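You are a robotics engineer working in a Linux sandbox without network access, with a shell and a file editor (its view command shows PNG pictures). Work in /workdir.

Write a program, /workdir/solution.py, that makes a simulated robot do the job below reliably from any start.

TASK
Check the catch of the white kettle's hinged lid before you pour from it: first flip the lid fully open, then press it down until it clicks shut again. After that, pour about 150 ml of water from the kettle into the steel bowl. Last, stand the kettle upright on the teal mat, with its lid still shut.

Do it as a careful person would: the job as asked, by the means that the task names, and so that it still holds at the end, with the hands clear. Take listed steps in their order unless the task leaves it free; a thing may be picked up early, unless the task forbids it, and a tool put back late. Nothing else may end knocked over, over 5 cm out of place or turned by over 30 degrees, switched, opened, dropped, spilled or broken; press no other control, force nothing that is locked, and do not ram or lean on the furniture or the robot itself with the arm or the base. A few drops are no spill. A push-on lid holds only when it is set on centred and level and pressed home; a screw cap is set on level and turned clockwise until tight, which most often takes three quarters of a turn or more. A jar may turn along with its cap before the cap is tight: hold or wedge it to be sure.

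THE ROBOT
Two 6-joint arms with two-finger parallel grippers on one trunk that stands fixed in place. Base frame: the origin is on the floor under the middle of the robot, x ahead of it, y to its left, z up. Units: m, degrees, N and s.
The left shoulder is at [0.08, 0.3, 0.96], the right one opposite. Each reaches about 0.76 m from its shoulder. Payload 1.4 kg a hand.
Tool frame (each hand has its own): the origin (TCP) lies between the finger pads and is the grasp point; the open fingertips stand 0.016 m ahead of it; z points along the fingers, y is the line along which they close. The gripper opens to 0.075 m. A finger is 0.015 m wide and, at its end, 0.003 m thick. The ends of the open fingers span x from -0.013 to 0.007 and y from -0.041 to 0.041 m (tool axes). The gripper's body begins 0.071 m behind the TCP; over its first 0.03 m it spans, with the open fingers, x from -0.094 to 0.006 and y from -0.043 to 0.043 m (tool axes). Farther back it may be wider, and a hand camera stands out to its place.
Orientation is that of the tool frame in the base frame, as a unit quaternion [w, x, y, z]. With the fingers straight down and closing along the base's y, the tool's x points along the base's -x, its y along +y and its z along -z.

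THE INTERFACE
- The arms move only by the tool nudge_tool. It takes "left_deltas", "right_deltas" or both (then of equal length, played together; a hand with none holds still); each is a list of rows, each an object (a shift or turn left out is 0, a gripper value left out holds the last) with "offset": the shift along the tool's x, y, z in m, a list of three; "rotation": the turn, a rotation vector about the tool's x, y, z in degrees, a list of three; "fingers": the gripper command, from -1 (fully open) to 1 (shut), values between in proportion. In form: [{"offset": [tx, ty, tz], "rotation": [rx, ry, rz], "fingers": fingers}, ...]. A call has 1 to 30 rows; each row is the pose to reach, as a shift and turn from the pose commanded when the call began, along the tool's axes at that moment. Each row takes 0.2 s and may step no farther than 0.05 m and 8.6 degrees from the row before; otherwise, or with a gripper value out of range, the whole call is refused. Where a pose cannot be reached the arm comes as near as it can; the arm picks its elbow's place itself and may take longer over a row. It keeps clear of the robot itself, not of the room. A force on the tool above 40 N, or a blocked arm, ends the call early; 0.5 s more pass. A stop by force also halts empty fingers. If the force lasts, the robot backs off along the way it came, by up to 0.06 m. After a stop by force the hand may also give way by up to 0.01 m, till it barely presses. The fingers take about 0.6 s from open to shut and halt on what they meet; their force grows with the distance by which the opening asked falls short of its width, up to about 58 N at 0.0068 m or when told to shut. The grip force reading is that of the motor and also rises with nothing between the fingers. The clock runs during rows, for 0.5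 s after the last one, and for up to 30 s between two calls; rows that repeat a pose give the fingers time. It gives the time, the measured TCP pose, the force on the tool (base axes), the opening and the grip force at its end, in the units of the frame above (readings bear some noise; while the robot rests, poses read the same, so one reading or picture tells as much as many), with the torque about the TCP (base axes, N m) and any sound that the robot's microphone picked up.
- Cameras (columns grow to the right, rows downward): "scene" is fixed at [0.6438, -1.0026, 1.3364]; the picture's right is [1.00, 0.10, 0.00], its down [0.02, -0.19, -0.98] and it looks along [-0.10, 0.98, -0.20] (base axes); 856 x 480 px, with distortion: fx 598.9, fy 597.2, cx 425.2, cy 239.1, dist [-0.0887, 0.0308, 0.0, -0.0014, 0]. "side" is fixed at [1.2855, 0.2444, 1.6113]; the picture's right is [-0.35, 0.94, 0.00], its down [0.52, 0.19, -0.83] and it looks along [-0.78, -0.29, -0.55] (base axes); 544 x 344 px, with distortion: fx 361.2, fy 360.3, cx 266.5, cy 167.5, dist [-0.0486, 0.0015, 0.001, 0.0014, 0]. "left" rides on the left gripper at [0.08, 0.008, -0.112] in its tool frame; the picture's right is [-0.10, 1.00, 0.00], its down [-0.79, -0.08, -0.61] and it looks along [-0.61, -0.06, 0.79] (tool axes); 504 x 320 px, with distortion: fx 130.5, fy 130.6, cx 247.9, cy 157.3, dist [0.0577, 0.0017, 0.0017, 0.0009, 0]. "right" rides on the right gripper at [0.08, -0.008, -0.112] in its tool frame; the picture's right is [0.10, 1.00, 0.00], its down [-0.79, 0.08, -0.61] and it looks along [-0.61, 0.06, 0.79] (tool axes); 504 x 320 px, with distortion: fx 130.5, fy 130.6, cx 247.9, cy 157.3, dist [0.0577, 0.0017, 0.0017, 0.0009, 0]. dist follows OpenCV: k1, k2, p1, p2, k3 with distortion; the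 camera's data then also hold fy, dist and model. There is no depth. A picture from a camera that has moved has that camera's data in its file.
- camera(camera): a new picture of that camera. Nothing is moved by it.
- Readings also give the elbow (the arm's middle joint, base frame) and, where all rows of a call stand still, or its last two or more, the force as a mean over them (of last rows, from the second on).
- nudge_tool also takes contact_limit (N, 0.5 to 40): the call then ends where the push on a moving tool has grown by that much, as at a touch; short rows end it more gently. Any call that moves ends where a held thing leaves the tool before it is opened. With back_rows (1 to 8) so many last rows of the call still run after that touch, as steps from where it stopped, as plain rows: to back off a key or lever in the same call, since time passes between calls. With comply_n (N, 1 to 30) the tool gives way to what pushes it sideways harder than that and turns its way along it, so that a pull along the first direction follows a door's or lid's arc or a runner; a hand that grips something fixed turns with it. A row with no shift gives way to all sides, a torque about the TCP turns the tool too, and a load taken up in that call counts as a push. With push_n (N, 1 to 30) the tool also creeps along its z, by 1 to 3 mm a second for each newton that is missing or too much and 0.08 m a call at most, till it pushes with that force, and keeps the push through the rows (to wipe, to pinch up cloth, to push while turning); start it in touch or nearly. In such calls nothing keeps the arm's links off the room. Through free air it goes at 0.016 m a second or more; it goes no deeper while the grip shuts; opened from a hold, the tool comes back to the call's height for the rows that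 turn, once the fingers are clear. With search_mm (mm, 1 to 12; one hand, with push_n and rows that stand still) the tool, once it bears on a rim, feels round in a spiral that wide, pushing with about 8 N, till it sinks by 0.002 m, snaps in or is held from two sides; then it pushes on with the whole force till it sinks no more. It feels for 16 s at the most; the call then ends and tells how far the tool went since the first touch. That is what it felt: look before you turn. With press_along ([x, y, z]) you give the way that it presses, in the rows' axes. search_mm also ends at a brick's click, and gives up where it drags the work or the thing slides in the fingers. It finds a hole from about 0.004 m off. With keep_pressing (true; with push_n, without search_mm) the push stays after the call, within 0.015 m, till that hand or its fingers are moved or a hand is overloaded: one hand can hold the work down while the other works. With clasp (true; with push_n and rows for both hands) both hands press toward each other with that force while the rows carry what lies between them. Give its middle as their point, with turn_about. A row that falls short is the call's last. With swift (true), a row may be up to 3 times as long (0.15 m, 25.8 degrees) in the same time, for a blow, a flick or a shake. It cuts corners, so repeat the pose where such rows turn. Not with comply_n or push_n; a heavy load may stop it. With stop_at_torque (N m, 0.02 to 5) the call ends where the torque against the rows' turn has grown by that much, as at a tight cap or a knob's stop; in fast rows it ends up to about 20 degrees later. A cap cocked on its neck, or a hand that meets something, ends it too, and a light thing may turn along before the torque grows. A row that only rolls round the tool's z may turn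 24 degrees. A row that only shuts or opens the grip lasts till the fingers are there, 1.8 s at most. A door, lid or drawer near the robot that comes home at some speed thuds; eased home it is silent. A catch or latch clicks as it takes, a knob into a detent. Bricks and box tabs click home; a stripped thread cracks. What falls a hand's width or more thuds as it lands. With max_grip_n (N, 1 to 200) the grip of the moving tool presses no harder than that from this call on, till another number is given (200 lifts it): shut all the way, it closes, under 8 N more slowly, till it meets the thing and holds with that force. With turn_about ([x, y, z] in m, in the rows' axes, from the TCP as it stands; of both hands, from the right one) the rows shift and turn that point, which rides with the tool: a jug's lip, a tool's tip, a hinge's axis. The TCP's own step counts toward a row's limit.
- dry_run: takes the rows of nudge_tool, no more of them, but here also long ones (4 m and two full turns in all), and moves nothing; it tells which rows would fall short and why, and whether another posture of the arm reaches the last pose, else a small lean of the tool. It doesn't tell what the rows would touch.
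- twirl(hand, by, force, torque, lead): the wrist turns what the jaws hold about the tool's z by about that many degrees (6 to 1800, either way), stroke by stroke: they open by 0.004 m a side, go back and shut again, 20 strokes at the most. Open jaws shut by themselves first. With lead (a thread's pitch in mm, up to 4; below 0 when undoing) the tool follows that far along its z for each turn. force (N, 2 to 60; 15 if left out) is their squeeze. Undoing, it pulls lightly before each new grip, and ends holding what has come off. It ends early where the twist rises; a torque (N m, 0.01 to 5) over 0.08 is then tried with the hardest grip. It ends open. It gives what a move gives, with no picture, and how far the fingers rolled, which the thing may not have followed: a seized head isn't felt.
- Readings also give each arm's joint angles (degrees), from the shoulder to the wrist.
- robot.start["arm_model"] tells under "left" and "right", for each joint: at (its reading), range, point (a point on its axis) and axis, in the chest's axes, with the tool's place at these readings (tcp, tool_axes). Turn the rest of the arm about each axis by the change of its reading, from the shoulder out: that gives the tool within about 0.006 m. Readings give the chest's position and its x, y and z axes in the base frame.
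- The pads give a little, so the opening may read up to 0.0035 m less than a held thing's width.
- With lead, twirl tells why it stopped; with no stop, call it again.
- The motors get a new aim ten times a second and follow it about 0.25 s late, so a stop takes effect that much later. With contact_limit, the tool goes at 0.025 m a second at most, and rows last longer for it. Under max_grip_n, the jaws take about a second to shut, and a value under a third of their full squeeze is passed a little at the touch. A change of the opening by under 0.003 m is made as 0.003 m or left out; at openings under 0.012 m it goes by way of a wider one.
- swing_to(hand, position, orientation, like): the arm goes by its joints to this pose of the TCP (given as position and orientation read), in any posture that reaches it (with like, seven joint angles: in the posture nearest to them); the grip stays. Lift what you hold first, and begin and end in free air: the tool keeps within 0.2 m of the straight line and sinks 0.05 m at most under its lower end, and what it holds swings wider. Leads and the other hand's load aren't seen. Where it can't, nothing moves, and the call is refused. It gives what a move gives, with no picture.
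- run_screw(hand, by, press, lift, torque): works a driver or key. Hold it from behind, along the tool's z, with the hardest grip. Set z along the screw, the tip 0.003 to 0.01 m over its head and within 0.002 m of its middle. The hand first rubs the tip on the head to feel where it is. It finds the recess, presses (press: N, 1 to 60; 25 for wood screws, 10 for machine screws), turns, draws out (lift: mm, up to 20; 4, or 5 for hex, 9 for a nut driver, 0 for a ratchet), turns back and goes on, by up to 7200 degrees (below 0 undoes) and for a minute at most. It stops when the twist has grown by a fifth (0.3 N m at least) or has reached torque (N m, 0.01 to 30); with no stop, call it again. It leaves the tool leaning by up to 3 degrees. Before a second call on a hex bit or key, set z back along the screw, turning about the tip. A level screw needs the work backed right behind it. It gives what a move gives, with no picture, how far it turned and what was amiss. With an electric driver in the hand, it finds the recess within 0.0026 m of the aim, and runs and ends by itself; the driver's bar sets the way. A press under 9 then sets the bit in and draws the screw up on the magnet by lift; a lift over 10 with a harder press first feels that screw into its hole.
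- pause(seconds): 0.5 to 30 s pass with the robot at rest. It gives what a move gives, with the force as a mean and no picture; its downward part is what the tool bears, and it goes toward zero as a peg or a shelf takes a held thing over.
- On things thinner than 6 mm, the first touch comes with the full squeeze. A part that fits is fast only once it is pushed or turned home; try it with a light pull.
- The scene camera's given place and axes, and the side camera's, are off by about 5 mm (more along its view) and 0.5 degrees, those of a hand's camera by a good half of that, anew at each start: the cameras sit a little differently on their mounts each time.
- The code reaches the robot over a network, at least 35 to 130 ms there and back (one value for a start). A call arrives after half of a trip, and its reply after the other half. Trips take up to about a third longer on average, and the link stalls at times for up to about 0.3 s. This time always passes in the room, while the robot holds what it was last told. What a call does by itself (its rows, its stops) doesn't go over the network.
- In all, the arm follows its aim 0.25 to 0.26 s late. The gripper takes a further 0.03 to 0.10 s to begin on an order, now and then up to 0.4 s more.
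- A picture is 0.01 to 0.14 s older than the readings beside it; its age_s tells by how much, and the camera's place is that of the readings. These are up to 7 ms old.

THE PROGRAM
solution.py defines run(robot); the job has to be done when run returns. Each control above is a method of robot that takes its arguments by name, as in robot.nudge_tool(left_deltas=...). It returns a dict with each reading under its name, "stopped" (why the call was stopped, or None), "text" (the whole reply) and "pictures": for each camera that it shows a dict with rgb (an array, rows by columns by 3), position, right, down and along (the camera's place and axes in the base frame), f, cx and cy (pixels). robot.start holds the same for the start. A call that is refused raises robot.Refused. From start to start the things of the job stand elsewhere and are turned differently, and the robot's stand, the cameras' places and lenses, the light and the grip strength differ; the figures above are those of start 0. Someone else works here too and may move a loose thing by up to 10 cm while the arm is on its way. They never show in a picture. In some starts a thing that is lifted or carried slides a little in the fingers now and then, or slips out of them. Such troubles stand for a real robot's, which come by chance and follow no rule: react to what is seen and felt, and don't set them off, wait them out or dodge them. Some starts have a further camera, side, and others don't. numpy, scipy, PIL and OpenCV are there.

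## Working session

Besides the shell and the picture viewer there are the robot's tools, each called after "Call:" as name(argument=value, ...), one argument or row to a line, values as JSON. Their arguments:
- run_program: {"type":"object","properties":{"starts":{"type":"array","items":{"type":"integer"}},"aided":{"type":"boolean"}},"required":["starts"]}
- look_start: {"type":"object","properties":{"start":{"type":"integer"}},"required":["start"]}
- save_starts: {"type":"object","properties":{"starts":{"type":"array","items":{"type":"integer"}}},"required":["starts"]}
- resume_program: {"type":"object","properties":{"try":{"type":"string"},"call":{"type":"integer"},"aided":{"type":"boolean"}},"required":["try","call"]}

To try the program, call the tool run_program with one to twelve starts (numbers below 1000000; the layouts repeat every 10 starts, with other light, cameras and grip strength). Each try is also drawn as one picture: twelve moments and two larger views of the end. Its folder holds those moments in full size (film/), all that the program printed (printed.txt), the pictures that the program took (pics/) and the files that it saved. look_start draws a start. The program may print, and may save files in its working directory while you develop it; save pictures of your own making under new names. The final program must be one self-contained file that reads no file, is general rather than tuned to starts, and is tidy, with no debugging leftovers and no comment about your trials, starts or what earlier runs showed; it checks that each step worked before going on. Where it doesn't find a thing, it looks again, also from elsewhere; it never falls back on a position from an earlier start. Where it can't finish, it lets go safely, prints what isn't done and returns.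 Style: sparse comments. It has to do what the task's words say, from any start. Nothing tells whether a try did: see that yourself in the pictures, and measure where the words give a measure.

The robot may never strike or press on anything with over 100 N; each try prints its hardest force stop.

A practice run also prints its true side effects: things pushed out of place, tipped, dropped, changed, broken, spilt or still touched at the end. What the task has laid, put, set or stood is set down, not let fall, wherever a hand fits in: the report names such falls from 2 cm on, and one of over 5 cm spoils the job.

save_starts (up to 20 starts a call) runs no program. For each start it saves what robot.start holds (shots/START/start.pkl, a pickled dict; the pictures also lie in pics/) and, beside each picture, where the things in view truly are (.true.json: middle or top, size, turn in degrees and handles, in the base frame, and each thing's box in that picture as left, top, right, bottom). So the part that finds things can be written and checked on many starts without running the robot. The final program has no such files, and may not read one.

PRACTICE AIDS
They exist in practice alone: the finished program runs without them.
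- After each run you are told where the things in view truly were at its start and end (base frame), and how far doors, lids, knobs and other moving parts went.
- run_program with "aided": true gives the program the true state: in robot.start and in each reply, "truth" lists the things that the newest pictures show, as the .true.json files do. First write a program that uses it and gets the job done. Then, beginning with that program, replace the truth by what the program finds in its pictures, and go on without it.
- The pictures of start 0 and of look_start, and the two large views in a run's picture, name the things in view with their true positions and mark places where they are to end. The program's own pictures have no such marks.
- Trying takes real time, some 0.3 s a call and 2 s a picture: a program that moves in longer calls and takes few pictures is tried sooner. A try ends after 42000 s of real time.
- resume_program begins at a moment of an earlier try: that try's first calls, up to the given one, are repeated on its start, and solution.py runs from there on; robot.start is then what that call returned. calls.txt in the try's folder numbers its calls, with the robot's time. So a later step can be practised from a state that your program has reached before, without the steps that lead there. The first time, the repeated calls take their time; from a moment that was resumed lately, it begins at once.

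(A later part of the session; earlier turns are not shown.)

Call:
run_program(
  starts=[110,111,113,114,115,116,117,118,119,132,100,101],
  aided=true,
)

```text
start 110: the program ran to its end; ended at 282 s after 305 calls; force stops 0; side effects: none; picture: runs/027_start110/film.png
truly, at the start (base frame, m): kettle lid middle [0.467, 0.134, 1.099], turned to -0.0 degrees (shut 0.0, open 82.0); kettle middle [0.495, 0.133, 0.998], turned -3.0 degrees; steel mixing bowl middle [0.498, -0.248, 0.962], turned 97.0 degrees; silicone mat middle [0.749, 0.045, 0.903], turned 90.0 degrees; silicone spatula middle [0.468, -0.531, 0.906], turned -90.0 degrees; kettle switch middle [0.515, 0.035, 0.922], turned to -0.0 degrees (shut 0.0, open 14.0); medium glass beaker middle [0.701, 0.24, 0.947], turned -102.0 degrees; rinsing beaker middle [0.724, 0.367, 0.963], turned -82.0 degrees; cream jar lid middle [0.665, -0.55, 0.949], turned -80.0 degrees
truly, at the end (base frame, m): kettle lid middle [0.751, 0.04, 1.105], turned to -0.0 degrees (shut 0.0, open 82.0); kettle middle [0.726, 0.026, 1.004], turned -149.0 degrees; steel mixing bowl middle [0.498, -0.248, 0.962], turned 97.0 degrees; silicone mat middle [0.749, 0.045, 0.903], turned 90.0 degrees; silicone spatula middle [0.468, -0.531, 0.906], turned -90.0 degrees
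truly, parts that move: kettle lid turns from 0 (shut) to 82 (open) degrees: -0 at the start, -0 to 82 on the way, -0 at the end; kettle switch turns from 0 (shut) to 14 (open) degrees: -0 at the start, -0 to -0 on the way, 0 at the end; blender run button slides from 0 (shut) to 3 (open) mm: -0 at the start, -0 to -0 on the way, -0 at the end
[ 146.2   336 #150] WEIGH [12.09 12.83 11.84 12.65 11.19 12.32 11.36 12.38] 11.96
Trying again: the kettle has slid in the fingers.

start 111: the program ran to its end; ended at 238 s after 279 calls; force stops 0; side effects: none; picture: runs/027_start111/film.png
truly, at the start (base frame, m): kettle lid middle [0.472, 0.164, 1.099], turned to -0.0 degrees (shut 0.0, open 82.0); kettle middle [0.491, 0.144, 0.998], turned -45.0 degrees; steel mixing bowl middle [0.498, -0.234, 0.962], turned -78.0 degrees; silicone mat middle [0.7, 0.044, 0.903], turned -90.0 degrees; silicone spatula middle [0.468, -0.531, 0.906], turned -90.0 degrees; kettle switch middle [0.44, 0.058, 0.922], turned to -0.0 degrees (shut 0.0, open 14.0); medium glass beaker middle [0.701, 0.223, 0.947], turned -102.0 degrees; rinsing beaker middle [0.724, 0.35, 0.963], turned -82.0 degrees; cream jar lid middle [0.665, -0.55, 0.949], turned -80.0 degrees
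truly, at the end (base frame, m): kettle lid middle [0.698, 0.044, 1.105], turned to -0.0 degrees (shut 0.0, open 82.0); kettle middle [0.672, 0.034, 1.004], turned -158.0 degrees; steel mixing bowl middle [0.498, -0.234, 0.962], turned -78.0 degrees; silicone mat middle [0.7, 0.044, 0.903], turned -90.0 degrees; silicone spatula middle [0.468, -0.531, 0.906], turned -90.0 degrees
truly, parts that move: kettle lid turns from 0 (shut) to 82 (open) degrees: -0 at the start, -0 to 82 on the way, -0 at the end; kettle switch turns from 0 (shut) to 14 (open) degrees: -0 at the start, -0 to -0 on the way, 0 at the end
[ 153.5   355 #174] WEIGH [11.48 12.32 11.15 11.97 11.06 12.01 11.11 12.45] 11.62

start 113: the program ran to its end; ended at 178 s after 211 calls; force stops 0; side effects: none; picture: runs/027_start113/film.png
truly, at the start (base frame, m): kettle lid middle [0.448, 0.152, 1.099], turned to -0.0 degrees (shut 0.0, open 82.0); kettle middle [0.42, 0.159, 0.998], turned 167.0 degrees; steel mixing bowl middle [0.582, -0.218, 0.962], turned 85.0 degrees; silicone mat middle [0.743, 0.044, 0.903], turned -3.0 degrees; kettle switch middle [0.419, 0.259, 0.922], turned to -0.0 degrees (shut 0.0, open 14.0); silicone spatula middle [0.468, -0.531, 0.906], turned -90.0 degrees; medium glass beaker middle [0.701, 0.248, 0.947], turned -102.0 degrees; rinsing beaker middle [0.724, 0.375, 0.963], turned -82.0 degrees; cream jar lid middle [0.665, -0.55, 0.949], turned -80.0 degrees
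truly, at the end (base frame, m): kettle lid middle [0.743, 0.04, 1.105], turned to -0.0 degrees (shut 0.0, open 82.0); kettle middle [0.718, 0.028, 1.004], turned -152.0 degrees; steel mixing bowl middle [0.582, -0.218, 0.962], turned 85.0 degrees; silicone mat middle [0.743, 0.044, 0.903], turned -3.0 degrees; silicone spatula middle [0.468, -0.531, 0.906], turned -90.0 degrees
truly, parts that move: kettle lid turns from 0 (shut) to 82 (open) degrees: -0 at the start, -0 to 82 on the way, -0 at the end; kettle switch turns from 0 (shut) to 14 (open) degrees: -0 at the start, -0 to -0 on the way, 0 at the end; blender run button slides from 0 (shut) to 3 (open) mm: -0 at the start, -0 to -0 on the way, -0 at the end
[  92.0   228 #107] WEIGH [10.36 11.14 10.32 11.07 10.21 11.10 10.19 11.00] 10.65

start 114: the program ran to its end; ended at 225 s after 244 calls; force stops 0; side effects: none; picture: runs/027_start114/film.png
truly, at the start (base frame, m): kettle lid middle [0.493, 0.021, 1.099], turned to -0.0 degrees (shut 0.0, open 82.0); kettle middle [0.484, -0.006, 0.998], turned -109.0 degrees; steel mixing bowl middle [0.51, -0.353, 0.962], turned 2.0 degrees; silicone mat middle [0.7, -0.058, 0.903], turned -90.0 degrees; silicone spatula middle [0.468, -0.631, 0.906], turned -90.0 degrees; kettle switch middle [0.384, 0.004, 0.922], turned to -0.0 degrees (shut 0.0, open 14.0); rinsing beaker middle [0.724, 0.248, 0.963], turned -82.0 degrees; medium glass beaker middle [0.701, 0.121, 0.947], turned -102.0 degrees
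truly, at the end (base frame, m): kettle lid middle [0.687, -0.056, 1.105], turned to -0.0 degrees (shut 0.0, open 82.0); kettle middle [0.668, -0.036, 1.004], turned 134.0 degrees; steel mixing bowl middle [0.51, -0.353, 0.962], turned 2.0 degrees; silicone mat middle [0.7, -0.058, 0.903], turned -90.0 degrees; silicone spatula middle [0.468, -0.631, 0.906], turned -90.0 degrees
truly, parts that move: kettle lid turns from 0 (shut) to 82 (open) degrees: -0 at the start, -0 to 82 on the way, -0 at the end; kettle switch turns from 0 (shut) to 14 (open) degrees: -0 at the start, -0 to -0 on the way, 0 at the end
[ 192.0   444 #202] WEIGH [10.53 11.68 10.36 11.38 10.30 11.57 10.38 11.40] 10.9

start 115: the program ran to its end; ended at 212 s after 260 calls; force stops 0; side effects: none; picture: runs/027_start115/film.png
truly, at the start (base frame, m): kettle lid middle [0.439, 0.095, 1.099], turned to -0.0 degrees (shut 0.0, open 82.0); kettle middle [0.433, 0.123, 0.998], turned 103.0 degrees; steel mixing bowl middle [0.455, -0.21, 0.962], turned -177.0 degrees; silicone mat middle [0.716, -0.019, 0.903], turned 9.0 degrees; kettle switch middle [0.522, 0.168, 0.922], turned to -0.0 degrees (shut 0.0, open 14.0); silicone spatula middle [0.468, -0.581, 0.906], turned -90.0 degrees; medium glass beaker middle [0.701, 0.188, 0.947], turned -102.0 degrees; rinsing beaker middle [0.724, 0.315, 0.963], turned -82.0 degrees
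truly, at the end (base frame, m): kettle lid middle [0.722, -0.024, 1.105], turned to -0.0 degrees (shut 0.0, open 82.0); kettle middle [0.695, -0.033, 1.004], turned -160.0 degrees; steel mixing bowl middle [0.455, -0.21, 0.962], turned -177.0 degrees; silicone mat middle [0.716, -0.019, 0.903], turned 8.0 degrees; silicone spatula middle [0.468, -0.581, 0.906], turned -90.0 degrees
truly, parts that move: kettle lid turns from 0 (shut) to 82 (open) degrees: -0 at the start, -0 to 82 on the way, -0 at the end; kettle switch turns from 0 (shut) to 14 (open) degrees: -0 at the start, -0 to -0 on the way, 0 at the end
[ 131.6   306 #155] WEIGH [10.12 10.74  9.76 10.92  9.49 10.85  9.66 10.65] 10.22

start 116: the program ran to its end; ended at 183 s after 215 calls; force stops 0; side effects: none; picture: runs/027_start116/film.png
truly, at the start (base frame, m): kettle lid middle [0.543, 0.227, 1.099], turned to -0.0 degrees (shut 0.0, open 82.0); kettle middle [0.542, 0.199, 0.998], turned -90.0 degrees; steel mixing bowl middle [0.478, -0.252, 0.962], turned -101.0 degrees; silicone mat middle [0.754, 0.14, 0.903], turned -175.0 degrees; kettle switch middle [0.446, 0.174, 0.922], turned to -0.0 degrees (shut 0.0, open 14.0); silicone spatula middle [0.468, -0.581, 0.906], turned -90.0 degrees; medium glass beaker middle [0.701, 0.315, 0.947], turned -102.0 degrees; rinsing beaker middle [0.724, 0.442, 0.963], turned -82.0 degrees
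truly, at the end (base frame, m): kettle lid middle [0.749, 0.125, 1.105], turned to -0.0 degrees (shut 0.0, open 82.0); kettle middle [0.728, 0.106, 1.004], turned -136.0 degrees; steel mixing bowl middle [0.478, -0.252, 0.962], turned -101.0 degrees; silicone mat middle [0.754, 0.14, 0.903], turned -175.0 degrees; silicone spatula middle [0.468, -0.581, 0.906], turned -90.0 degrees
truly, parts that move: kettle lid turns from 0 (shut) to 82 (open) degrees: -0 at the start, -0 to 82 on the way, -0 at the end; kettle switch turns from 0 (shut) to 14 (open) degrees: -0 at the start, -0 to -0 on the way, 0 at the end
[ 110.4   267 #126] WEIGH [11.13 12.09 11.05 12.00 10.87 12.19 10.72 12.20] 11.51

start 117: the program ran to its end; ended at 196 s after 239 calls; force stops 0; side effects: none; picture: runs/027_start117/film.png
truly, at the start (base frame, m): kettle lid middle [0.424, 0.178, 1.099], turned to -0.0 degrees (shut 0.0, open 82.0); kettle middle [0.417, 0.15, 0.998], turned -102.0 degrees; steel mixing bowl middle [0.461, -0.22, 0.962], turned -34.0 degrees; silicone mat middle [0.709, 0.119, 0.903], turned -155.0 degrees; kettle switch middle [0.318, 0.148, 0.922], turned to -0.0 degrees (shut 0.0, open 14.0); silicone spatula middle [0.468, -0.581, 0.906], turned -90.0 degrees; medium glass beaker middle [0.701, 0.312, 0.947], turned -102.0 degrees; rinsing beaker middle [0.724, 0.439, 0.963], turned -82.0 degrees
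truly, at the end (base frame, m): kettle lid middle [0.699, 0.117, 1.105], turned to -0.0 degrees (shut 0.0, open 82.0); kettle middle [0.676, 0.101, 1.004], turned -144.0 degrees; steel mixing bowl middle [0.461, -0.22, 0.962], turned -34.0 degrees; silicone mat middle [0.709, 0.119, 0.903], turned -155.0 degrees; silicone spatula middle [0.468, -0.581, 0.906], turned -90.0 degrees
truly, parts that move: kettle lid turns from 0 (shut) to 82 (open) degrees: -0 at the start, -0 to 82 on the way, -0 at the end; kettle switch turns from 0 (shut) to 14 (open) degrees: -0 at the start, -0 to -0 on the way, 0 at the end
[ 117.1   276 #137] WEIGH [10.95 11.90 10.85 11.62 10.45 12.08 10.32 11.71] 11.17

start 118: the program ran to its end; ended at 205 s after 231 calls; force stops 0; side effects: none; picture: runs/027_start118/film.png
truly, at the start (base frame, m): kettle lid middle [0.459, 0.247, 1.099], turned to -0.0 degrees (shut 0.0, open 82.0); kettle middle [0.455, 0.219, 0.998], turned -97.0 degrees; steel mixing bowl middle [0.561, -0.165, 0.962], turned 1.0 degrees; silicone mat middle [0.734, 0.19, 0.903], turned -23.0 degrees; kettle switch middle [0.357, 0.206, 0.922], turned to -0.0 degrees (shut 0.0, open 14.0); silicone spatula middle [0.468, -0.481, 0.906], turned -90.0 degrees; medium glass beaker middle [0.654, 0.379, 0.947], turned -102.0 degrees; cream jar lid middle [0.665, -0.5, 0.949], turned -80.0 degrees; cream jar middle [0.665, -0.5, 0.926], turned -80.0 degrees; cream jar lid middle [0.645, -0.625, 0.949], turned -60.0 degrees
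truly, at the end (base frame, m): kettle lid middle [0.726, 0.189, 1.105], turned to -0.0 degrees (shut 0.0, open 82.0); kettle middle [0.706, 0.169, 1.004], turned -135.0 degrees; steel mixing bowl middle [0.561, -0.165, 0.962], turned 1.0 degrees; silicone mat middle [0.734, 0.19, 0.903], turned -23.0 degrees; silicone spatula middle [0.468, -0.481, 0.906], turned -90.0 degrees
truly, parts that move: kettle lid turns from 0 (shut) to 82 (open) degrees: -0 at the start, -0 to 82 on the way, -0 at the end; kettle switch turns from 0 (shut) to 14 (open) degrees: -0 at the start, -0 to -0 on the way, 0 at the end
[ 119.0   283 #129] WEIGH [10.41 11.30 10.40 11.06 10.29 11.22 10.33 11.02] 10.72

start 119: the program ran to its end; ended at 158 s after 166 calls; force stops 0; side effects: none; picture: runs/027_start119/film.png
truly, at the start (base frame, m): kettle lid middle [0.5, 0.165, 1.099], turned to -0.0 degrees (shut 0.0, open 82.0); kettle middle [0.476, 0.151, 0.998], turned -150.0 degrees; steel mixing bowl middle [0.647, -0.166, 0.962], turned 154.0 degrees; silicone mat middle [0.7, 0.171, 0.903], turned -90.0 degrees; kettle switch middle [0.406, 0.222, 0.922], turned to -0.0 degrees (shut 0.0, open 14.0); silicone spatula middle [0.468, -0.581, 0.906], turned -90.0 degrees; medium glass beaker middle [0.701, 0.35, 0.947], turned -102.0 degrees
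truly, at the end (base frame, m): kettle lid middle [0.461, 0.19, 1.102], turned to 2.9 degrees (shut 0.0, open 82.0); kettle middle [0.438, 0.205, 0.998], turned 148.0 degrees; steel mixing bowl middle [0.647, -0.166, 0.962], turned 154.0 degrees; silicone mat middle [0.7, 0.171, 0.903], turned -90.0 degrees; kettle switch middle [0.468, 0.299, 0.922], turned to 0.0 degrees (shut 0.0, open 14.0); silicone spatula middle [0.468, -0.581, 0.906], turned -90.0 degrees
truly, parts that move: kettle lid turns from 0 (shut) to 82 (open) degrees: -0 at the start, -0 to 82 on the way, 2.9 at the end; kettle switch turns from 0 (shut) to 14 (open) degrees: -0 at the start, -0 to -0 on the way, 0 at the end
Trying again: the left arm was stopped (stopped in row 9 (left hand): the held thing left the tool; the comman
Trying again: the right arm was stopped (stopped (right hand): the arm was blocked; the commanded pose is now
Not done: check the lid's catch, pour the water, stand the kettle on the mat. Reason: the left arm was stopped

start 132: the program ran to its end; ended at 181 s after 214 calls; force stops 0; side effects: none; picture: runs/027_start132/film.png
truly, at the start (base frame, m): kettle lid middle [0.484, 0.241, 1.099], turned to -0.0 degrees (shut 0.0, open 82.0); kettle middle [0.456, 0.24, 0.998], turned -177.0 degrees; steel mixing bowl middle [0.546, -0.155, 0.962], turned -142.0 degrees; silicone mat middle [0.713, 0.143, 0.903], turned 102.0 degrees; silicone spatula middle [0.468, -0.481, 0.906], turned -90.0 degrees; cream jar lid middle [0.665, -0.5, 0.949], turned -80.0 degrees; cream jar middle [0.665, -0.5, 0.926], turned -80.0 degrees; cream jar lid middle [0.645, -0.625, 0.949], turned -60.0 degrees
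truly, at the end (base frame, m): kettle lid middle [0.705, 0.146, 1.105], turned to -0.0 degrees (shut 0.0, open 82.0); kettle middle [0.679, 0.137, 1.004], turned -160.0 degrees; steel mixing bowl middle [0.546, -0.155, 0.962], turned -142.0 degrees; silicone mat middle [0.713, 0.143, 0.903], turned 102.0 degrees; silicone spatula middle [0.468, -0.481, 0.906], turned -90.0 degrees
truly, parts that move: kettle lid turns from 0 (shut) to 82 (open) degrees: -0 at the start, -0 to 82 on the way, -0 at the end; kettle switch turns from 0 (shut) to 14 (open) degrees: -0 at the start, -0 to -0 on the way, 0 at the end
[  99.0   243 #115] WEIGH [11.04 11.37 10.42 11.35 10.13 11.27 10.32 11.02] 10.75

start 100: the program ran to its end; ended at 274 s after 292 calls; force stops 0; side effects: none; picture: runs/027_start100/film.png
truly, at the start (base frame, m): kettle lid middle [0.467, 0.134, 1.099], turned to -0.0 degrees (shut 0.0, open 82.0); kettle middle [0.495, 0.133, 0.998], turned -3.0 degrees; steel mixing bowl middle [0.498, -0.248, 0.962], turned 97.0 degrees; silicone mat middle [0.749, 0.045, 0.903], turned 90.0 degrees; silicone spatula middle [0.468, -0.531, 0.906], turned -90.0 degrees; kettle switch middle [0.515, 0.035, 0.922], turned to -0.0 degrees (shut 0.0, open 14.0); medium glass beaker middle [0.701, 0.24, 0.947], turned -102.0 degrees; rinsing beaker middle [0.724, 0.367, 0.963], turned -82.0 degrees
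truly, at the end (base frame, m): kettle lid middle [0.748, 0.035, 1.105], turned to -0.0 degrees (shut 0.0, open 82.0); kettle middle [0.723, 0.022, 1.004], turned -150.0 degrees; steel mixing bowl middle [0.498, -0.248, 0.962], turned 97.0 degrees; silicone mat middle [0.749, 0.045, 0.903], turned 90.0 degrees; silicone spatula middle [0.468, -0.531, 0.906], turned -90.0 degrees
truly, parts that move: kettle lid turns from 0 (shut) to 82 (open) degrees: -0 at the start, -0 to 82 on the way, -0 at the end; kettle switch turns from 0 (shut) to 14 (open) degrees: -0 at the start, -0 to -0 on the way, 0 at the end; blender run button slides from 0 (shut) to 3 (open) mm: -0 at the start, -0 to -0 on the way, -0 at the end; blender speed switch slides from 0 (shut) to 13 (open) mm: 0 at the start, 0 to 0 on the way, 0 at the end
Trying again: the knob is not between the fingers.
[ 195.9   417 #202] WEIGH [12.22 13.04 11.78 12.95 11.81 12.92 11.57 12.70] 12.29

start 101: the program ran to its end; ended at 316 s after 351 calls; force stops 0; side effects: none; picture: runs/027_start101/film.png
truly, at the start (base frame, m): kettle lid middle [0.472, 0.164, 1.099], turned to -0.0 degrees (shut 0.0, open 82.0); kettle middle [0.491, 0.144, 0.998], turned -45.0 degrees; steel mixing bowl middle [0.498, -0.234, 0.962], turned -78.0 degrees; silicone mat middle [0.7, 0.044, 0.903], turned -90.0 degrees; silicone spatula middle [0.468, -0.531, 0.906], turned -90.0 degrees; kettle switch middle [0.44, 0.058, 0.922], turned to -0.0 degrees (shut 0.0, open 14.0); medium glass beaker middle [0.701, 0.223, 0.947], turned -102.0 degrees; rinsing beaker middle [0.724, 0.35, 0.963], turned -82.0 degrees; cream jar lid middle [0.665, -0.55, 0.949], turned -80.0 degrees
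truly, at the end (base frame, m): kettle lid middle [0.698, 0.042, 1.105], turned to -0.0 degrees (shut 0.0, open 82.0); kettle middle [0.671, 0.037, 1.004], turned -168.0 degrees; steel mixing bowl middle [0.498, -0.234, 0.962], turned -78.0 degrees; silicone mat middle [0.7, 0.044, 0.903], turned -90.0 degrees; silicone spatula middle [0.468, -0.531, 0.906], turned -90.0 degrees
truly, parts that move: kettle lid turns from 0 (shut) to 82 (open) degrees: -0 at the start, -0 to 82 on the way, -0 at the end; kettle switch turns from 0 (shut) to 14 (open) degrees: -0 at the start, -0 to -0 on the way, 0 at the end
[ 154.8   357 #160] WEIGH [11.65 12.26 11.38 12.00 11.38 12.19 11.26 12.18] 11.73
Trying again: the kettle has slid in the fingers.
```

```bash
cd /workdir; grep -v "go [lr] F" runs/027_start119/log.txt | cut -c1-260 | sed -n 1,75p; grep -n -B8 -A3 "held thing left" runs/027_start119/log.txt | cut -c1-420 | head -30
```

```text
[   0.0     0 #0] == withdraw gaps 0.0749 0.0749
[   2.4     3 #1] == withdraw gaps 0.0749 0.0749
[   4.8    12 #4] find bowl [ 0.644 -0.169  0.900] [0.71 0.60] [[0.647, -0.166, 0.962]]
[   4.8    13 #4] find kettle [0.497 0.166 0.900] [0.56 0.61]  lid -0.0 [0.5, 0.165, 1.099] yaw -150.0 tilt 0 foot 0.9
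[   4.8    14 #4]    yaw -150
[   4.8    14 #4] == start_over gaps 0.0749 0.0749
[  12.0    21 #6]   sight l 0.82 K [0.503 0.151 0.915] yaw -150 up [-0.04  0.06] tool [ 0.035 -0.042  0.268]  lid -0.0 [0.5, 0.165, 1.099] yaw -150.0 tilt 0 foot 0.9
[  12.0    23 #8] find kettle [0.497 0.166 0.900] [0.57 0.62]  lid -0.0 [0.5, 0.165, 1.099] yaw -150.0 tilt 0 foot 0.9
[  12.0    23 #8]    yaw -150
[  12.0    23 #8] stroke 40 -32 -50 [-0.020  0.000  0.000] margin -29
[  13.9    26 #10]   sight l 0.91 K [0.500 0.150 0.911] yaw -152 up [-0.01  0.06] tool [-0.002 -0.009  0.269]  lid -0.0 [0.5, 0.165, 1.099] yaw -150.0 tilt 0 foot 0.9
[  14.9    28 #12]   sight l 0.92 K [0.500 0.152 0.911] yaw -151 up [-0.01  0.06] tool [-0.002 -0.002  0.261]  lid -0.0 [0.5, 0.165, 1.099] yaw -150.0 tilt 0 foot 0.9
[  19.1    35 #18]   sight l 0.81 K [0.502 0.154 0.912] yaw -152 up [-0.02  0.06] tool [-0.005 -0.003  0.238]  lid -0.0 [0.5, 0.165, 1.099] yaw -150.0 tilt 0 foot 0.9
[  20.3    38 #20]   sight l 0.84 K [0.501 0.155 0.912] yaw -152 up [-0.01  0.06] tool [-0.006 -0.003  0.224]  lid -0.0 [0.5, 0.165, 1.099] yaw -150.0 tilt 0 foot 0.9
[  21.7    41 #22]   sight l 0.82 K [0.500 0.156 0.912] yaw -152 up [-0.01  0.05] tool [-0.006 -0.003  0.224]  lid -0.0 [0.5, 0.165, 1.099] yaw -150.0 tilt 0 foot 0.9
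[  21.7    41 #22] == take_knob gaps 0.0226 0.0749
[  28.4    55 #26] == withdraw gaps 0.0485 0.0749
[  30.2    58 #28]   sight l 0.85 K [0.476 0.151 0.914] yaw 167 up [-0.01  0.04] tool [ 0.052 -0.010  0.270]  lid -0.0 [0.476, 0.164, 1.099] yaw 168.0 tilt 0 foot 0.9
[  30.2    61 #30] find kettle [0.473 0.163 0.900] [0.56 0.67]  lid -0.0 [0.476, 0.164, 1.099] yaw 168.0 tilt 0 foot 0.9
[  30.2    61 #30]    yaw 167
[  36.3    70 #33]   sight r 0.75 K [0.469 0.196 0.938] yaw 167 up [-0.03 -0.09] tool [0.131 0.093 0.170]  lid -0.0 [0.476, 0.164, 1.099] yaw 168.0 tilt 0 foot 0.9
[  39.0    74 #36]   sight r 0.75 K [0.465 0.189 0.938] yaw 167 up [-0.03 -0.08] tool [0.123 0.059 0.105]  lid -0.0 [0.476, 0.164, 1.099] yaw 168.0 tilt 0 foot 0.9
[  40.9    77 #39]   sight r 0.77 K [0.467 0.190 0.937] yaw 167 up [-0.04 -0.10] tool [0.127 0.031 0.096]  lid -0.0 [0.476, 0.164, 1.099] yaw 168.0 tilt 0 foot 0.9
[  43.1    83 #42]   sight r 0.65 K [0.464 0.196 0.933] yaw 164 up [-0.04 -0.11] tool [ 0.121 -0.002  0.096]  lid -0.0 [0.474, 0.168, 1.099] yaw 163.0 tilt 0 foot 0.9
[  48.0    93 #48]   grip r 0.71 0.0211 held [ 0.125 -0.014  0.091] [ 0.01 -0.96 -0.27] com [ 0.0054 -0.1178 -0.0117] K [0.464 0.201 0.933] up [-0.05 -0.13  0.99] W 11  lid -0.0 [0.472, 0.172, 1.099] yaw 159.0 tilt 0 foot 0.9
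[  48.0    93 #48] calibrated [-1.4 -0.1  1.4  5.5  2.0 -0.8]
[  48.0    93 #48] == take_handle gaps 0.0485 0.0211
[  48.0    94 #49]   sight l 0.87 K [0.471 0.157 0.912] yaw 160 up [-0.00  0.05] tool [0.020 0.010 0.277]  lid -0.0 [0.472, 0.172, 1.099] yaw 159.0 tilt 0 foot 0.9
[  49.5    99 #51]   sight l 0.87 K [0.475 0.160 0.911] yaw 160 up [-0.02  0.05] tool [-0.006  0.004  0.267]  lid -0.0 [0.472, 0.172, 1.099] yaw 159.0 tilt 0 foot 0.9
[  51.4   103 #54]   sight l 0.88 K [0.476 0.160 0.912] yaw 160 up [-0.03  0.05] tool [-0.005  0.001  0.259]  lid -0.0 [0.472, 0.172, 1.099] yaw 159.0 tilt 0 foot 0.9
[  52.4   106 #56]   sight l 0.77 K [0.474 0.162 0.912] yaw 158 up [-0.02  0.05] tool [-0.006  0.001  0.239]  lid -0.0 [0.472, 0.172, 1.099] yaw 159.0 tilt 0 foot 0.9
[  53.4   110 #58]   sight l 0.76 K [0.478 0.161 0.912] yaw 159 up [-0.04  0.06] tool [-0.006  0.000  0.225]  lid -0.0 [0.472, 0.172, 1.099] yaw 159.0 tilt 0 foot 0.9
[  54.9   116 #60]   sight l 0.76 K [0.477 0.161 0.912] yaw 159 up [-0.04  0.05] tool [-0.006  0.001  0.226]  lid 0.0 [0.472, 0.172, 1.099] yaw 159.0 tilt 0 foot 0.9
[  54.9   116 #60] == take_knob gaps 0.0226 0.0211
[  70.8   158 #80] popped gaps 0.0226 0.0211 errL [-1.  1. -3.] errR [ 4. -1. -1.] F [0. 0. 0.] [0. 0. 0.]  lid 26.3 [0.472, 0.17, 1.124] yaw 158.0 tilt 0 foot 0.9
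[  74.5   168 #83] swung 95 est 84.4 gaps 0.0233 0.0211 errL [ 6. -4. 12.] errR [ 3. -0. -2.] F [0. 0. 0.] [0. 0. 0.]  lid 82.0 [0.428, 0.188, 1.157] yaw 159.0 tilt 1 foot 0.899
[  77.3   173 #84] >> nudge_tool ['stopped in row 9 (left hand): the held thing left the tool; the commanded pose is now the measured one']
[  77.3   173 #84] TROUBLE in swing_lid the left arm was stopped (stopped in row 9 (left hand): the held thing left the tool; the commanded pose is now the measured one) best 0  lid 82.0 [0.428, 0.188, 1.157] yaw 159.0 tilt 1 foot 0.899
[  77.3   173 #84] TROUBLE in check_lid the left arm was stopped (stopped in row 9 (left hand): the held thing left the tool; the commanded pose is now the measured one) best 0  lid 82.0 [0.428, 0.188, 1.157] yaw 159.0 tilt 1 foot 0.899
Trying again: the left arm was stopped (stopped in row 9 (left hand): the held thing left the tool; the commanded pose is now the measured one).
[  80.5   180 #87] == withdraw gaps 0.0492 0.0211
[  87.1   191 #91] == withdraw gaps 0.0492 0.0492
[  91.7   200 #94] find bowl [ 0.644 -0.169  0.900] [0.71 0.59] [[0.647, -0.166, 0.962]]
[  91.7   200 #94] find kettle [0.477 0.164 0.900] [0.56 0.64]  lid 2.9 [0.477, 0.168, 1.102] yaw 158.0 tilt 0 foot 0.9
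[  91.7   200 #94]    yaw 160
[  91.7   200 #94] == start_over gaps 0.0492 0.0492
[  94.6   204 #96]   sight l 0.83 K [0.482 0.150 0.917] yaw 157 up [-0.05  0.06] tool [0.050 0.000 0.266]  lid 2.9 [0.477, 0.168, 1.102] yaw 158.0 tilt 0 foot 0.9
[  94.6   207 #98] find kettle [0.477 0.164 0.900] [0.55 0.64]  lid 2.9 [0.477, 0.168, 1.102] yaw 158.0 tilt 0 foot 0.9
[  94.6   207 #98]    yaw 157
[ 100.7   215 #101]   sight r 0.69 K [0.469 0.199 0.940] yaw 161 up [-0.03 -0.08] tool [0.124 0.086 0.172]  lid 2.9 [0.477, 0.168, 1.102] yaw 158.0 tilt 0 foot 0.9
[ 103.2   218 #104]   sight r 0.78 K [0.468 0.191 0.937] yaw 160 up [-0.02 -0.09] tool [0.125 0.061 0.110]  lid 2.9 [0.477, 0.168, 1.102] yaw 158.0 tilt 0 foot 0.9
[ 105.3   221 #107]   sight r 0.72 K [0.467 0.193 0.936] yaw 156 up [-0.04 -0.10] tool [0.120 0.040 0.097]  lid 2.9 [0.477, 0.168, 1.102] yaw 158.0 tilt 0 foot 0.9
[ 107.3   226 #110]   sight r 0.69 K [0.464 0.199 0.932] yaw 152 up [-0.03 -0.12] tool [ 0.122 -0.004  0.096]  lid 2.9 [0.474, 0.173, 1.102] yaw 152.0 tilt 0 foot 0.9
[ 110.3   232 #114]   grip r 0.57 0.0209 held [ 0.126 -0.014  0.093] [ 0.01 -0.96 -0.28] com [ 0.0087 -0.1192 -0.0109] K [0.471 0.164 0.900] up [-0.01 -0.03  1.00] W 11  lid 2.9 [0.474, 0.176, 1.102] yaw 148.0 tilt 0 foot 0.9
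[ 110.3   232 #114] calibrated [-1.5 -0.1  1.4  5.8  1.1 -1.7]
[ 110.3   232 #114] == take_handle gaps 0.0492 0.0209
[ 110.3   233 #115]   sight l 0.76 K [0.480 0.162 0.916] yaw 153 up [-0.05  0.05] tool [0.018 0.009 0.274]  lid 2.9 [0.474, 0.176, 1.102] yaw 148.0 tilt 0 foot 0.9
[ 111.6   237 #117]   sight l 0.87 K [0.483 0.162 0.916] yaw 154 up [-0.06  0.06] tool [-0.007  0.002  0.267]  lid 2.9 [0.474, 0.176, 1.102] yaw 148.0 tilt 0 foot 0.9
[ 113.4   243 #120]   sight l 0.77 K [0.484 0.162 0.916] yaw 156 up [-0.06  0.06] tool [-0.006  0.001  0.258]  lid 2.9 [0.474, 0.176, 1.102] yaw 148.0 tilt 0 foot 0.9
[ 114.5   246 #122]   sight l 0.81 K [0.481 0.162 0.916] yaw 148 up [-0.05  0.06] tool [-0.004 -0.001  0.236]  lid 2.9 [0.474, 0.176, 1.102] yaw 148.0 tilt 0 foot 0.9
[ 117.5   253 #126]   sight l 0.76 K [0.484 0.163 0.916] yaw 148 up [-0.06  0.07] tool [-0.007  0.002  0.225]  lid 2.9 [0.474, 0.176, 1.102] yaw 148.0 tilt 0 foot 0.9
[ 118.9   258 #128]   sight l 0.76 K [0.484 0.162 0.915] yaw 148 up [-0.06  0.07] tool [-0.006  0.003  0.225]  lid 2.9 [0.474, 0.176, 1.102] yaw 148.0 tilt 0 foot 0.9
[ 118.9   258 #128] == take_knob gaps 0.0228 0.0209
[ 141.3   314 #155] >> swing_to ['stopped (right hand): the arm was blocked; the commanded pose is now the measured one']
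[ 141.3   314 #155] TROUBLE in pull_catch the right arm was stopped (stopped (right hand): the arm was blocked; the commanded pose is now the measured one) best 0  lid 2.9 [0.474, 0.176, 1.102] yaw 148.0 tilt 0 foot 0.9
[ 141.3   314 #155] TROUBLE in check_lid the right arm was stopped (stopped (right hand): the arm was blocked; the commanded pose is now the measured one) best 0  lid 2.9 [0.474, 0.176, 1.102] yaw 148.0 tilt 0 foot 0.9
Trying again: the right arm was stopped (stopped (right hand): the arm was blocked; the commanded pose is now the measured one).
[ 143.4   318 #156] >> nudge_tool ['stopped in row 5 (left hand): the arm was blocked; the commanded pose is now the measured one']
[ 143.4   318 #156] TROUBLE in withdraw the left arm was stopped (stopped in row 5 (left hand): the arm was blocked; the commanded pose is now the measured one) best 0  lid 2.9 [0.474, 0.176, 1.102] yaw 148.0 tilt 0 foot 0.9
[ 143.4   318 #156] TROUBLE in start_over the left arm was stopped (stopped in row 5 (left hand): the arm was blocked; the commanded pose is now the measured one) best 0  lid 2.9 [0.474, 0.176, 1.102] yaw 148.0 tilt 0 foot 0.9
Not done: check the lid's catch, pour the water, stand the kettle on the mat. Reason: the left arm was stopped (stopped in row 5 (left hand): the arm was blocked; the commanded pose is now the measured one).
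[ 146.4   326 #159] == withdraw gaps 0.0485 0.0209
[ 153.0   340 #163] == withdraw gaps 0.0485 0.0487
[ 157.6   349 #166] find bowl [ 0.644 -0.169  0.900] [0.72 0.60] [[0.647, -0.166, 0.962]]
[ 157.6   349 #166] find kettle [0.462 0.185 0.900] [0.63 0.57]  lid 2.9 [0.461, 0.19, 1.102] yaw 148.0 tilt 0 foot 0.9
45-[  63.1   137 #70]      go l F -12.0 at [0.4749 0.1694 1.1410] err [-0. -1.  5.] lag [ 0.2  3.8  3.0 10.0  0.6 -0.0] 0.0226
46-[  63.9   139 #71]      go r F 10.0 at [0.3382 0.2350 1.0168] err [-5.  2. -7.] lag [ -0.2  -4.6  -3.2 -13.1   0.6  -6.0] 0.0211
47-[  64.7   141 #72]      go l F -14.0 at [0.4750 0.1694 1.1424] err [-0. -1.  6.] lag [ 0.2  4.4  3.2 11.8  0.7 -0.1] 0.0226
48-[  65.5   144 #73]      go r F 12.0 at [0.3418 0.2332 1.0160] err [-1. -0. -8.] lag [ -0.6  -5.4  -3.8 -16.0   0.8  -7.0] 0.0211
49-[  66.3   145 #74]      go l F -16.0 at [0.4641 0.1705 1.1703] err [-11.   0.  34.] lag [ 0.3  1.9  2.7 13.8  0.6 -0.0] 0.0226
50-[  67.5   149 #75]      go l F 0.0 at [0.4630 0.1715 1.1676] err [-1.  1. -3.] lag [-0.1  0.2 -0.0  0.6 -0.2 -0.1] 0.0226
51-[  70.8   158 #80] popped gaps 0.0226 0.0211 errL [-1.  1. -3.] errR [ 4. -1. -1.] F [0. 0. 0.] [0. 0. 0.]  lid 26.3 [0.472, 0.17, 1.124] yaw 158.0 tilt 0 foot 0.9
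52-[  74.5   168 #83] swung 95 est 84.4 gaps 0.0233 0.0211 errL [ 6. -4. 12.] errR [ 3. -0. -2.] F [0. 0. 0.] [0. 0. 0.]  lid 82.0 [0.428, 0.188, 1.157] yaw 159.0 tilt 1 foot 0.899
53:[  77.3   173 #84] >> nudge_tool ['stopped in row 9 (left hand): the held thing left the tool; the commanded pose is now the measured one']
54:[  77.3   173 #84] TROUBLE in swing_lid the left arm was stopped (stopped in row 9 (left hand): the held thing left the tool; the commanded pose is now the measured one) best 0  lid 82.0 [0.428, 0.188, 1.157] yaw 159.0 tilt 1 foot 0.899
55:[  77.3   173 #84] TROUBLE in check_lid the left arm was stopped (stopped in row 9 (left hand): the held thing left the tool; the commanded pose is now the measured one) best 0  lid 82.0 [0.428, 0.188, 1.157] yaw 159.0 tilt 1 foot 0.899
56:Trying again: the left arm was stopped (stopped in row 9 (left hand): the held thing left the tool; the commanded pose is now the measured one).
57-[  78.1   175 #85]      go l F 0.0 at [0.4640 0.1734 1.1600] err [ 0.  0. -0.] lag [-0.1  0.0  0.0  0.0 -0.1 -0.2] 0.0
58-[  80.5   180 #87] == withdraw gaps 0.0492 0.0211
59-[  83.7   188 #89]      go r F 0.0 at [0.3515 0.2302 1.0242] err [ 3. -2.  1.] lag [-0.3 -0.1  0.1 -0.1  0.1  0.0] 0.0211
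```

```bash
cd /workdir; grep -E "stroke|find kettle|yaw -?[0-9]+$" runs/027_start114/log.txt | cut -c1-160 | head -32; grep -B12 -m1 "Trying" runs/027_start100/log.txt | cut -c1-220; grep -h " over \[" runs/027_*/log.txt | sed -E 's/lid -?0.0//' | cut -c18-160 | head -30
```

```text
[   4.8    12 #4] find kettle [0.492 0.028 0.900] [0.69 0.50]  lid -0.0 [0.493, 0.021, 1.099] yaw -109.0 tilt 0 foot 0.9
[   4.8    13 #4]    yaw -110
[  12.0    23 #8] find kettle [0.493 0.028 0.900] [0.69 0.50]  lid -0.0 [0.493, 0.021, 1.099] yaw -109.0 tilt 0 foot 0.9
[  12.0    23 #8]    yaw -108
[  12.0    23 #8] stroke 20 -54 -105 [-0.040  0.027  0.000] margin -106
[  34.3    73 #27] find kettle [0.438 0.045 0.900] [0.78 0.50]  lid -0.0 [0.436, 0.04, 1.099] yaw 156.0 tilt 0 foot 0.9
[  34.3    73 #27]    yaw 155
[  34.3    73 #27] stroke 30 36 -60 [0.000 0.036 0.000] margin 6
[  53.4   121 #46] find kettle [0.432 0.079 0.900] [0.74 0.54]  lid -0.0 [0.43, 0.079, 1.099] yaw 107.0 tilt 0 foot 0.9
[  53.4   121 #46]    yaw 104
[  53.4   121 #46] stroke 45 25 36 [0.000 0.000 0.000] margin -20
[  74.6   168 #70] find kettle [0.431 0.082 0.900] [0.72 0.61]  lid -0.0 [0.428, 0.083, 1.099] yaw 134.0 tilt 0 foot 0.9
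[  74.6   168 #70]    yaw 135
[ 216.5   506 #237] find kettle [ 0.688 -0.064  0.900] [0.47 0.65]  lid -0.0 [0.688, -0.056, 1.106] yaw 135.0 tilt 0 foot 0.906
[ 216.5   506 #237]    yaw 130
[ 225.2   521 #243] find kettle [ 0.685 -0.062  0.900] [0.45 0.59]  lid -0.0 [0.687, -0.056, 1.105] yaw 134.0 tilt 0 foot 0.906
[ 225.2   521 #243]    yaw 130
[   4.8    14 #4]    yaw -5
[   4.8    14 #4] == start_over gaps 0.075 0.075
[  12.3    21 #6]   sight l 0.77 K [0.453 0.115 0.899] yaw -8 up [0.03 0.06] tool [-0.052  0.016  0.283]  lid -0.0 [0.467, 0.134, 1.099] yaw -3.0 tilt 0 foot 0.9
[  12.3    24 #8] find kettle [0.463 0.136 0.900] [0.42 0.69]  lid -0.0 [0.467, 0.134, 1.099] yaw -3.0 tilt 0 foot 0.9
[  12.3    24 #8]    yaw -8
[  12.3    24 #8] stroke 20 -135 -120 [0.000 0.000 0.000] margin -172
[  16.4    29 #10]   sight l 0.82 K [0.461 0.113 0.889] yaw -4 up [0.00 0.07] tool [-0.021 -0.007  0.273]  lid -0.0 [0.467, 0.134, 1.099] yaw -3.0 tilt 0 foot 0.9
[  21.0    37 #16]   sight l 0.61 K [0.459 0.116 0.888] yaw -3 up [0.01 0.07] tool [-0.012 -0.012  0.254]  lid -0.0 [0.467, 0.134, 1.099] yaw -3.0 tilt 0 foot 0.9
[  24.3    43 #20]   sight l 0.63 K [0.461 0.115 0.887] yaw 6 up [-0.00  0.10] tool [-0.018 -0.007  0.235]  lid -0.0 [0.467, 0.134, 1.099] yaw -3.0 tilt 0 foot 0.9
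[  33.6    60 #31]   sight l 0.58 K [0.466 0.112 0.885] yaw 12 up [0.00 0.08] tool [ 0.028 -0.070  0.229]  lid -0.0 [0.464, 0.124, 1.099] yaw 12.0 tilt 0 foot 0.9
[  41.8    71 #39] TROUBLE in take_knob the knob is not between the fingers best 0.58  lid -0.0 [0.464, 0.124, 1.099] yaw 12.0 tilt 0 foot 0.9
[  41.8    71 #39] TROUBLE in check_lid the knob is not between the fingers best 0.58  lid -0.0 [0.464, 0.124, 1.099] yaw 12.0 tilt 0 foot 0.9
Trying again: the knob is not between the fingers.
3] over [0.430 0.087 0.900] carried [0.432 0.088 0.956]   [0.415, 0.081, 1.151] yaw -178.0 tilt 3 foot 0.946
4] over [0.749 0.046 0.906] carried [0.748 0.046 0.963]   [0.747, 0.035, 1.152] yaw -151.0 tilt 2 foot 0.95
4] over [0.446 0.252 0.900] carried [0.447 0.252 0.955]   [0.437, 0.236, 1.146] yaw -151.0 tilt 2 foot 0.942
7] over [0.443 0.251 0.900] carried [0.450 0.251 0.954]   [0.44, 0.242, 1.147] yaw -150.0 tilt 0 foot 0.947
6] over [0.704 0.049 0.906] carried [0.708 0.053 0.969]   [0.694, 0.031, 1.146] yaw -170.0 tilt 5 foot 0.94
9] over [0.705 0.022 0.906] carried [0.711 0.022 0.961]   [0.697, 0.012, 1.144] yaw -169.0 tilt 1 foot 0.943
3] over [0.709 0.052 0.906] carried [0.716 0.054 0.949]   [0.707, 0.044, 1.132] yaw -167.0 tilt 1 foot 0.932
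1] over [0.426 0.093 0.900] carried [0.427 0.094 0.956]   [0.413, 0.084, 1.155] yaw -177.0 tilt 4 foot 0.946
9] over [0.439 0.084 0.900] carried [0.444 0.083 0.958]   [0.434, 0.077, 1.152] yaw 180.0 tilt 2 foot 0.948
7] over [0.750 0.040 0.906] carried [0.749 0.041 0.969]   [0.749, 0.038, 1.157] yaw -150.0 tilt 2 foot 0.956
8] over [0.440 0.237 0.900] carried [0.443 0.239 0.963]   [0.428, 0.223, 1.159] yaw -151.0 tilt 4 foot 0.95
1] over [0.702 0.040 0.906] carried [0.707 0.044 0.969]   [0.7, 0.043, 1.152] yaw -159.0 tilt 1 foot 0.951
7] over [0.447 0.152 0.900] carried [0.452 0.155 0.961]   [0.446, 0.156, 1.154] yaw -167.0 tilt 1 foot 0.952
3] over [0.744 0.043 0.906] carried [0.744 0.046 0.960]   [0.744, 0.041, 1.145] yaw -153.0 tilt 1 foot 0.945
5] over [ 0.699 -0.058  0.906] carried [ 0.697 -0.057  0.961]   [0.688, -0.057, 1.156] yaw 135.0 tilt 1 foot 0.956
7] over [0.422 0.095 0.900] carried [0.422 0.096 0.953]   [0.42, 0.091, 1.141] yaw -178.0 tilt 2 foot 0.939
1] over [ 0.720 -0.018  0.906] carried [ 0.725 -0.015  0.962]   [0.72, -0.02, 1.154] yaw -161.0 tilt 1 foot 0.954
9] over [0.494 0.217 0.900] carried [0.498 0.220 0.962]   [0.483, 0.222, 1.156] yaw -156.0 tilt 2 foot 0.951
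7] over [0.760 0.137 0.906] carried [0.763 0.138 0.964]   [0.756, 0.124, 1.155] yaw -142.0 tilt 2 foot 0.953
1] over [0.423 0.259 0.900] carried [0.431 0.263 0.968]   [0.419, 0.248, 1.164] yaw -148.0 tilt 2 foot 0.959
1] over [0.709 0.123 0.906] carried [0.710 0.123 0.965]   [0.705, 0.111, 1.149] yaw -145.0 tilt 2 foot 0.947
0] over [0.435 0.245 0.900] carried [0.439 0.249 0.965]   [0.423, 0.244, 1.159] yaw -149.0 tilt 3 foot 0.953
3] over [0.736 0.186 0.906] carried [0.735 0.188 0.959]   [0.73, 0.188, 1.143] yaw -136.0 tilt 2 foot 0.941
7] over [0.423 0.275 0.900] carried [0.422 0.274 0.957]   [0.42, 0.27, 1.148] yaw -147.0 tilt 0 foot 0.949
7] over [0.711 0.153 0.906] carried [0.714 0.158 0.965]   [0.707, 0.145, 1.161] yaw -161.0 tilt 1 foot 0.96
```

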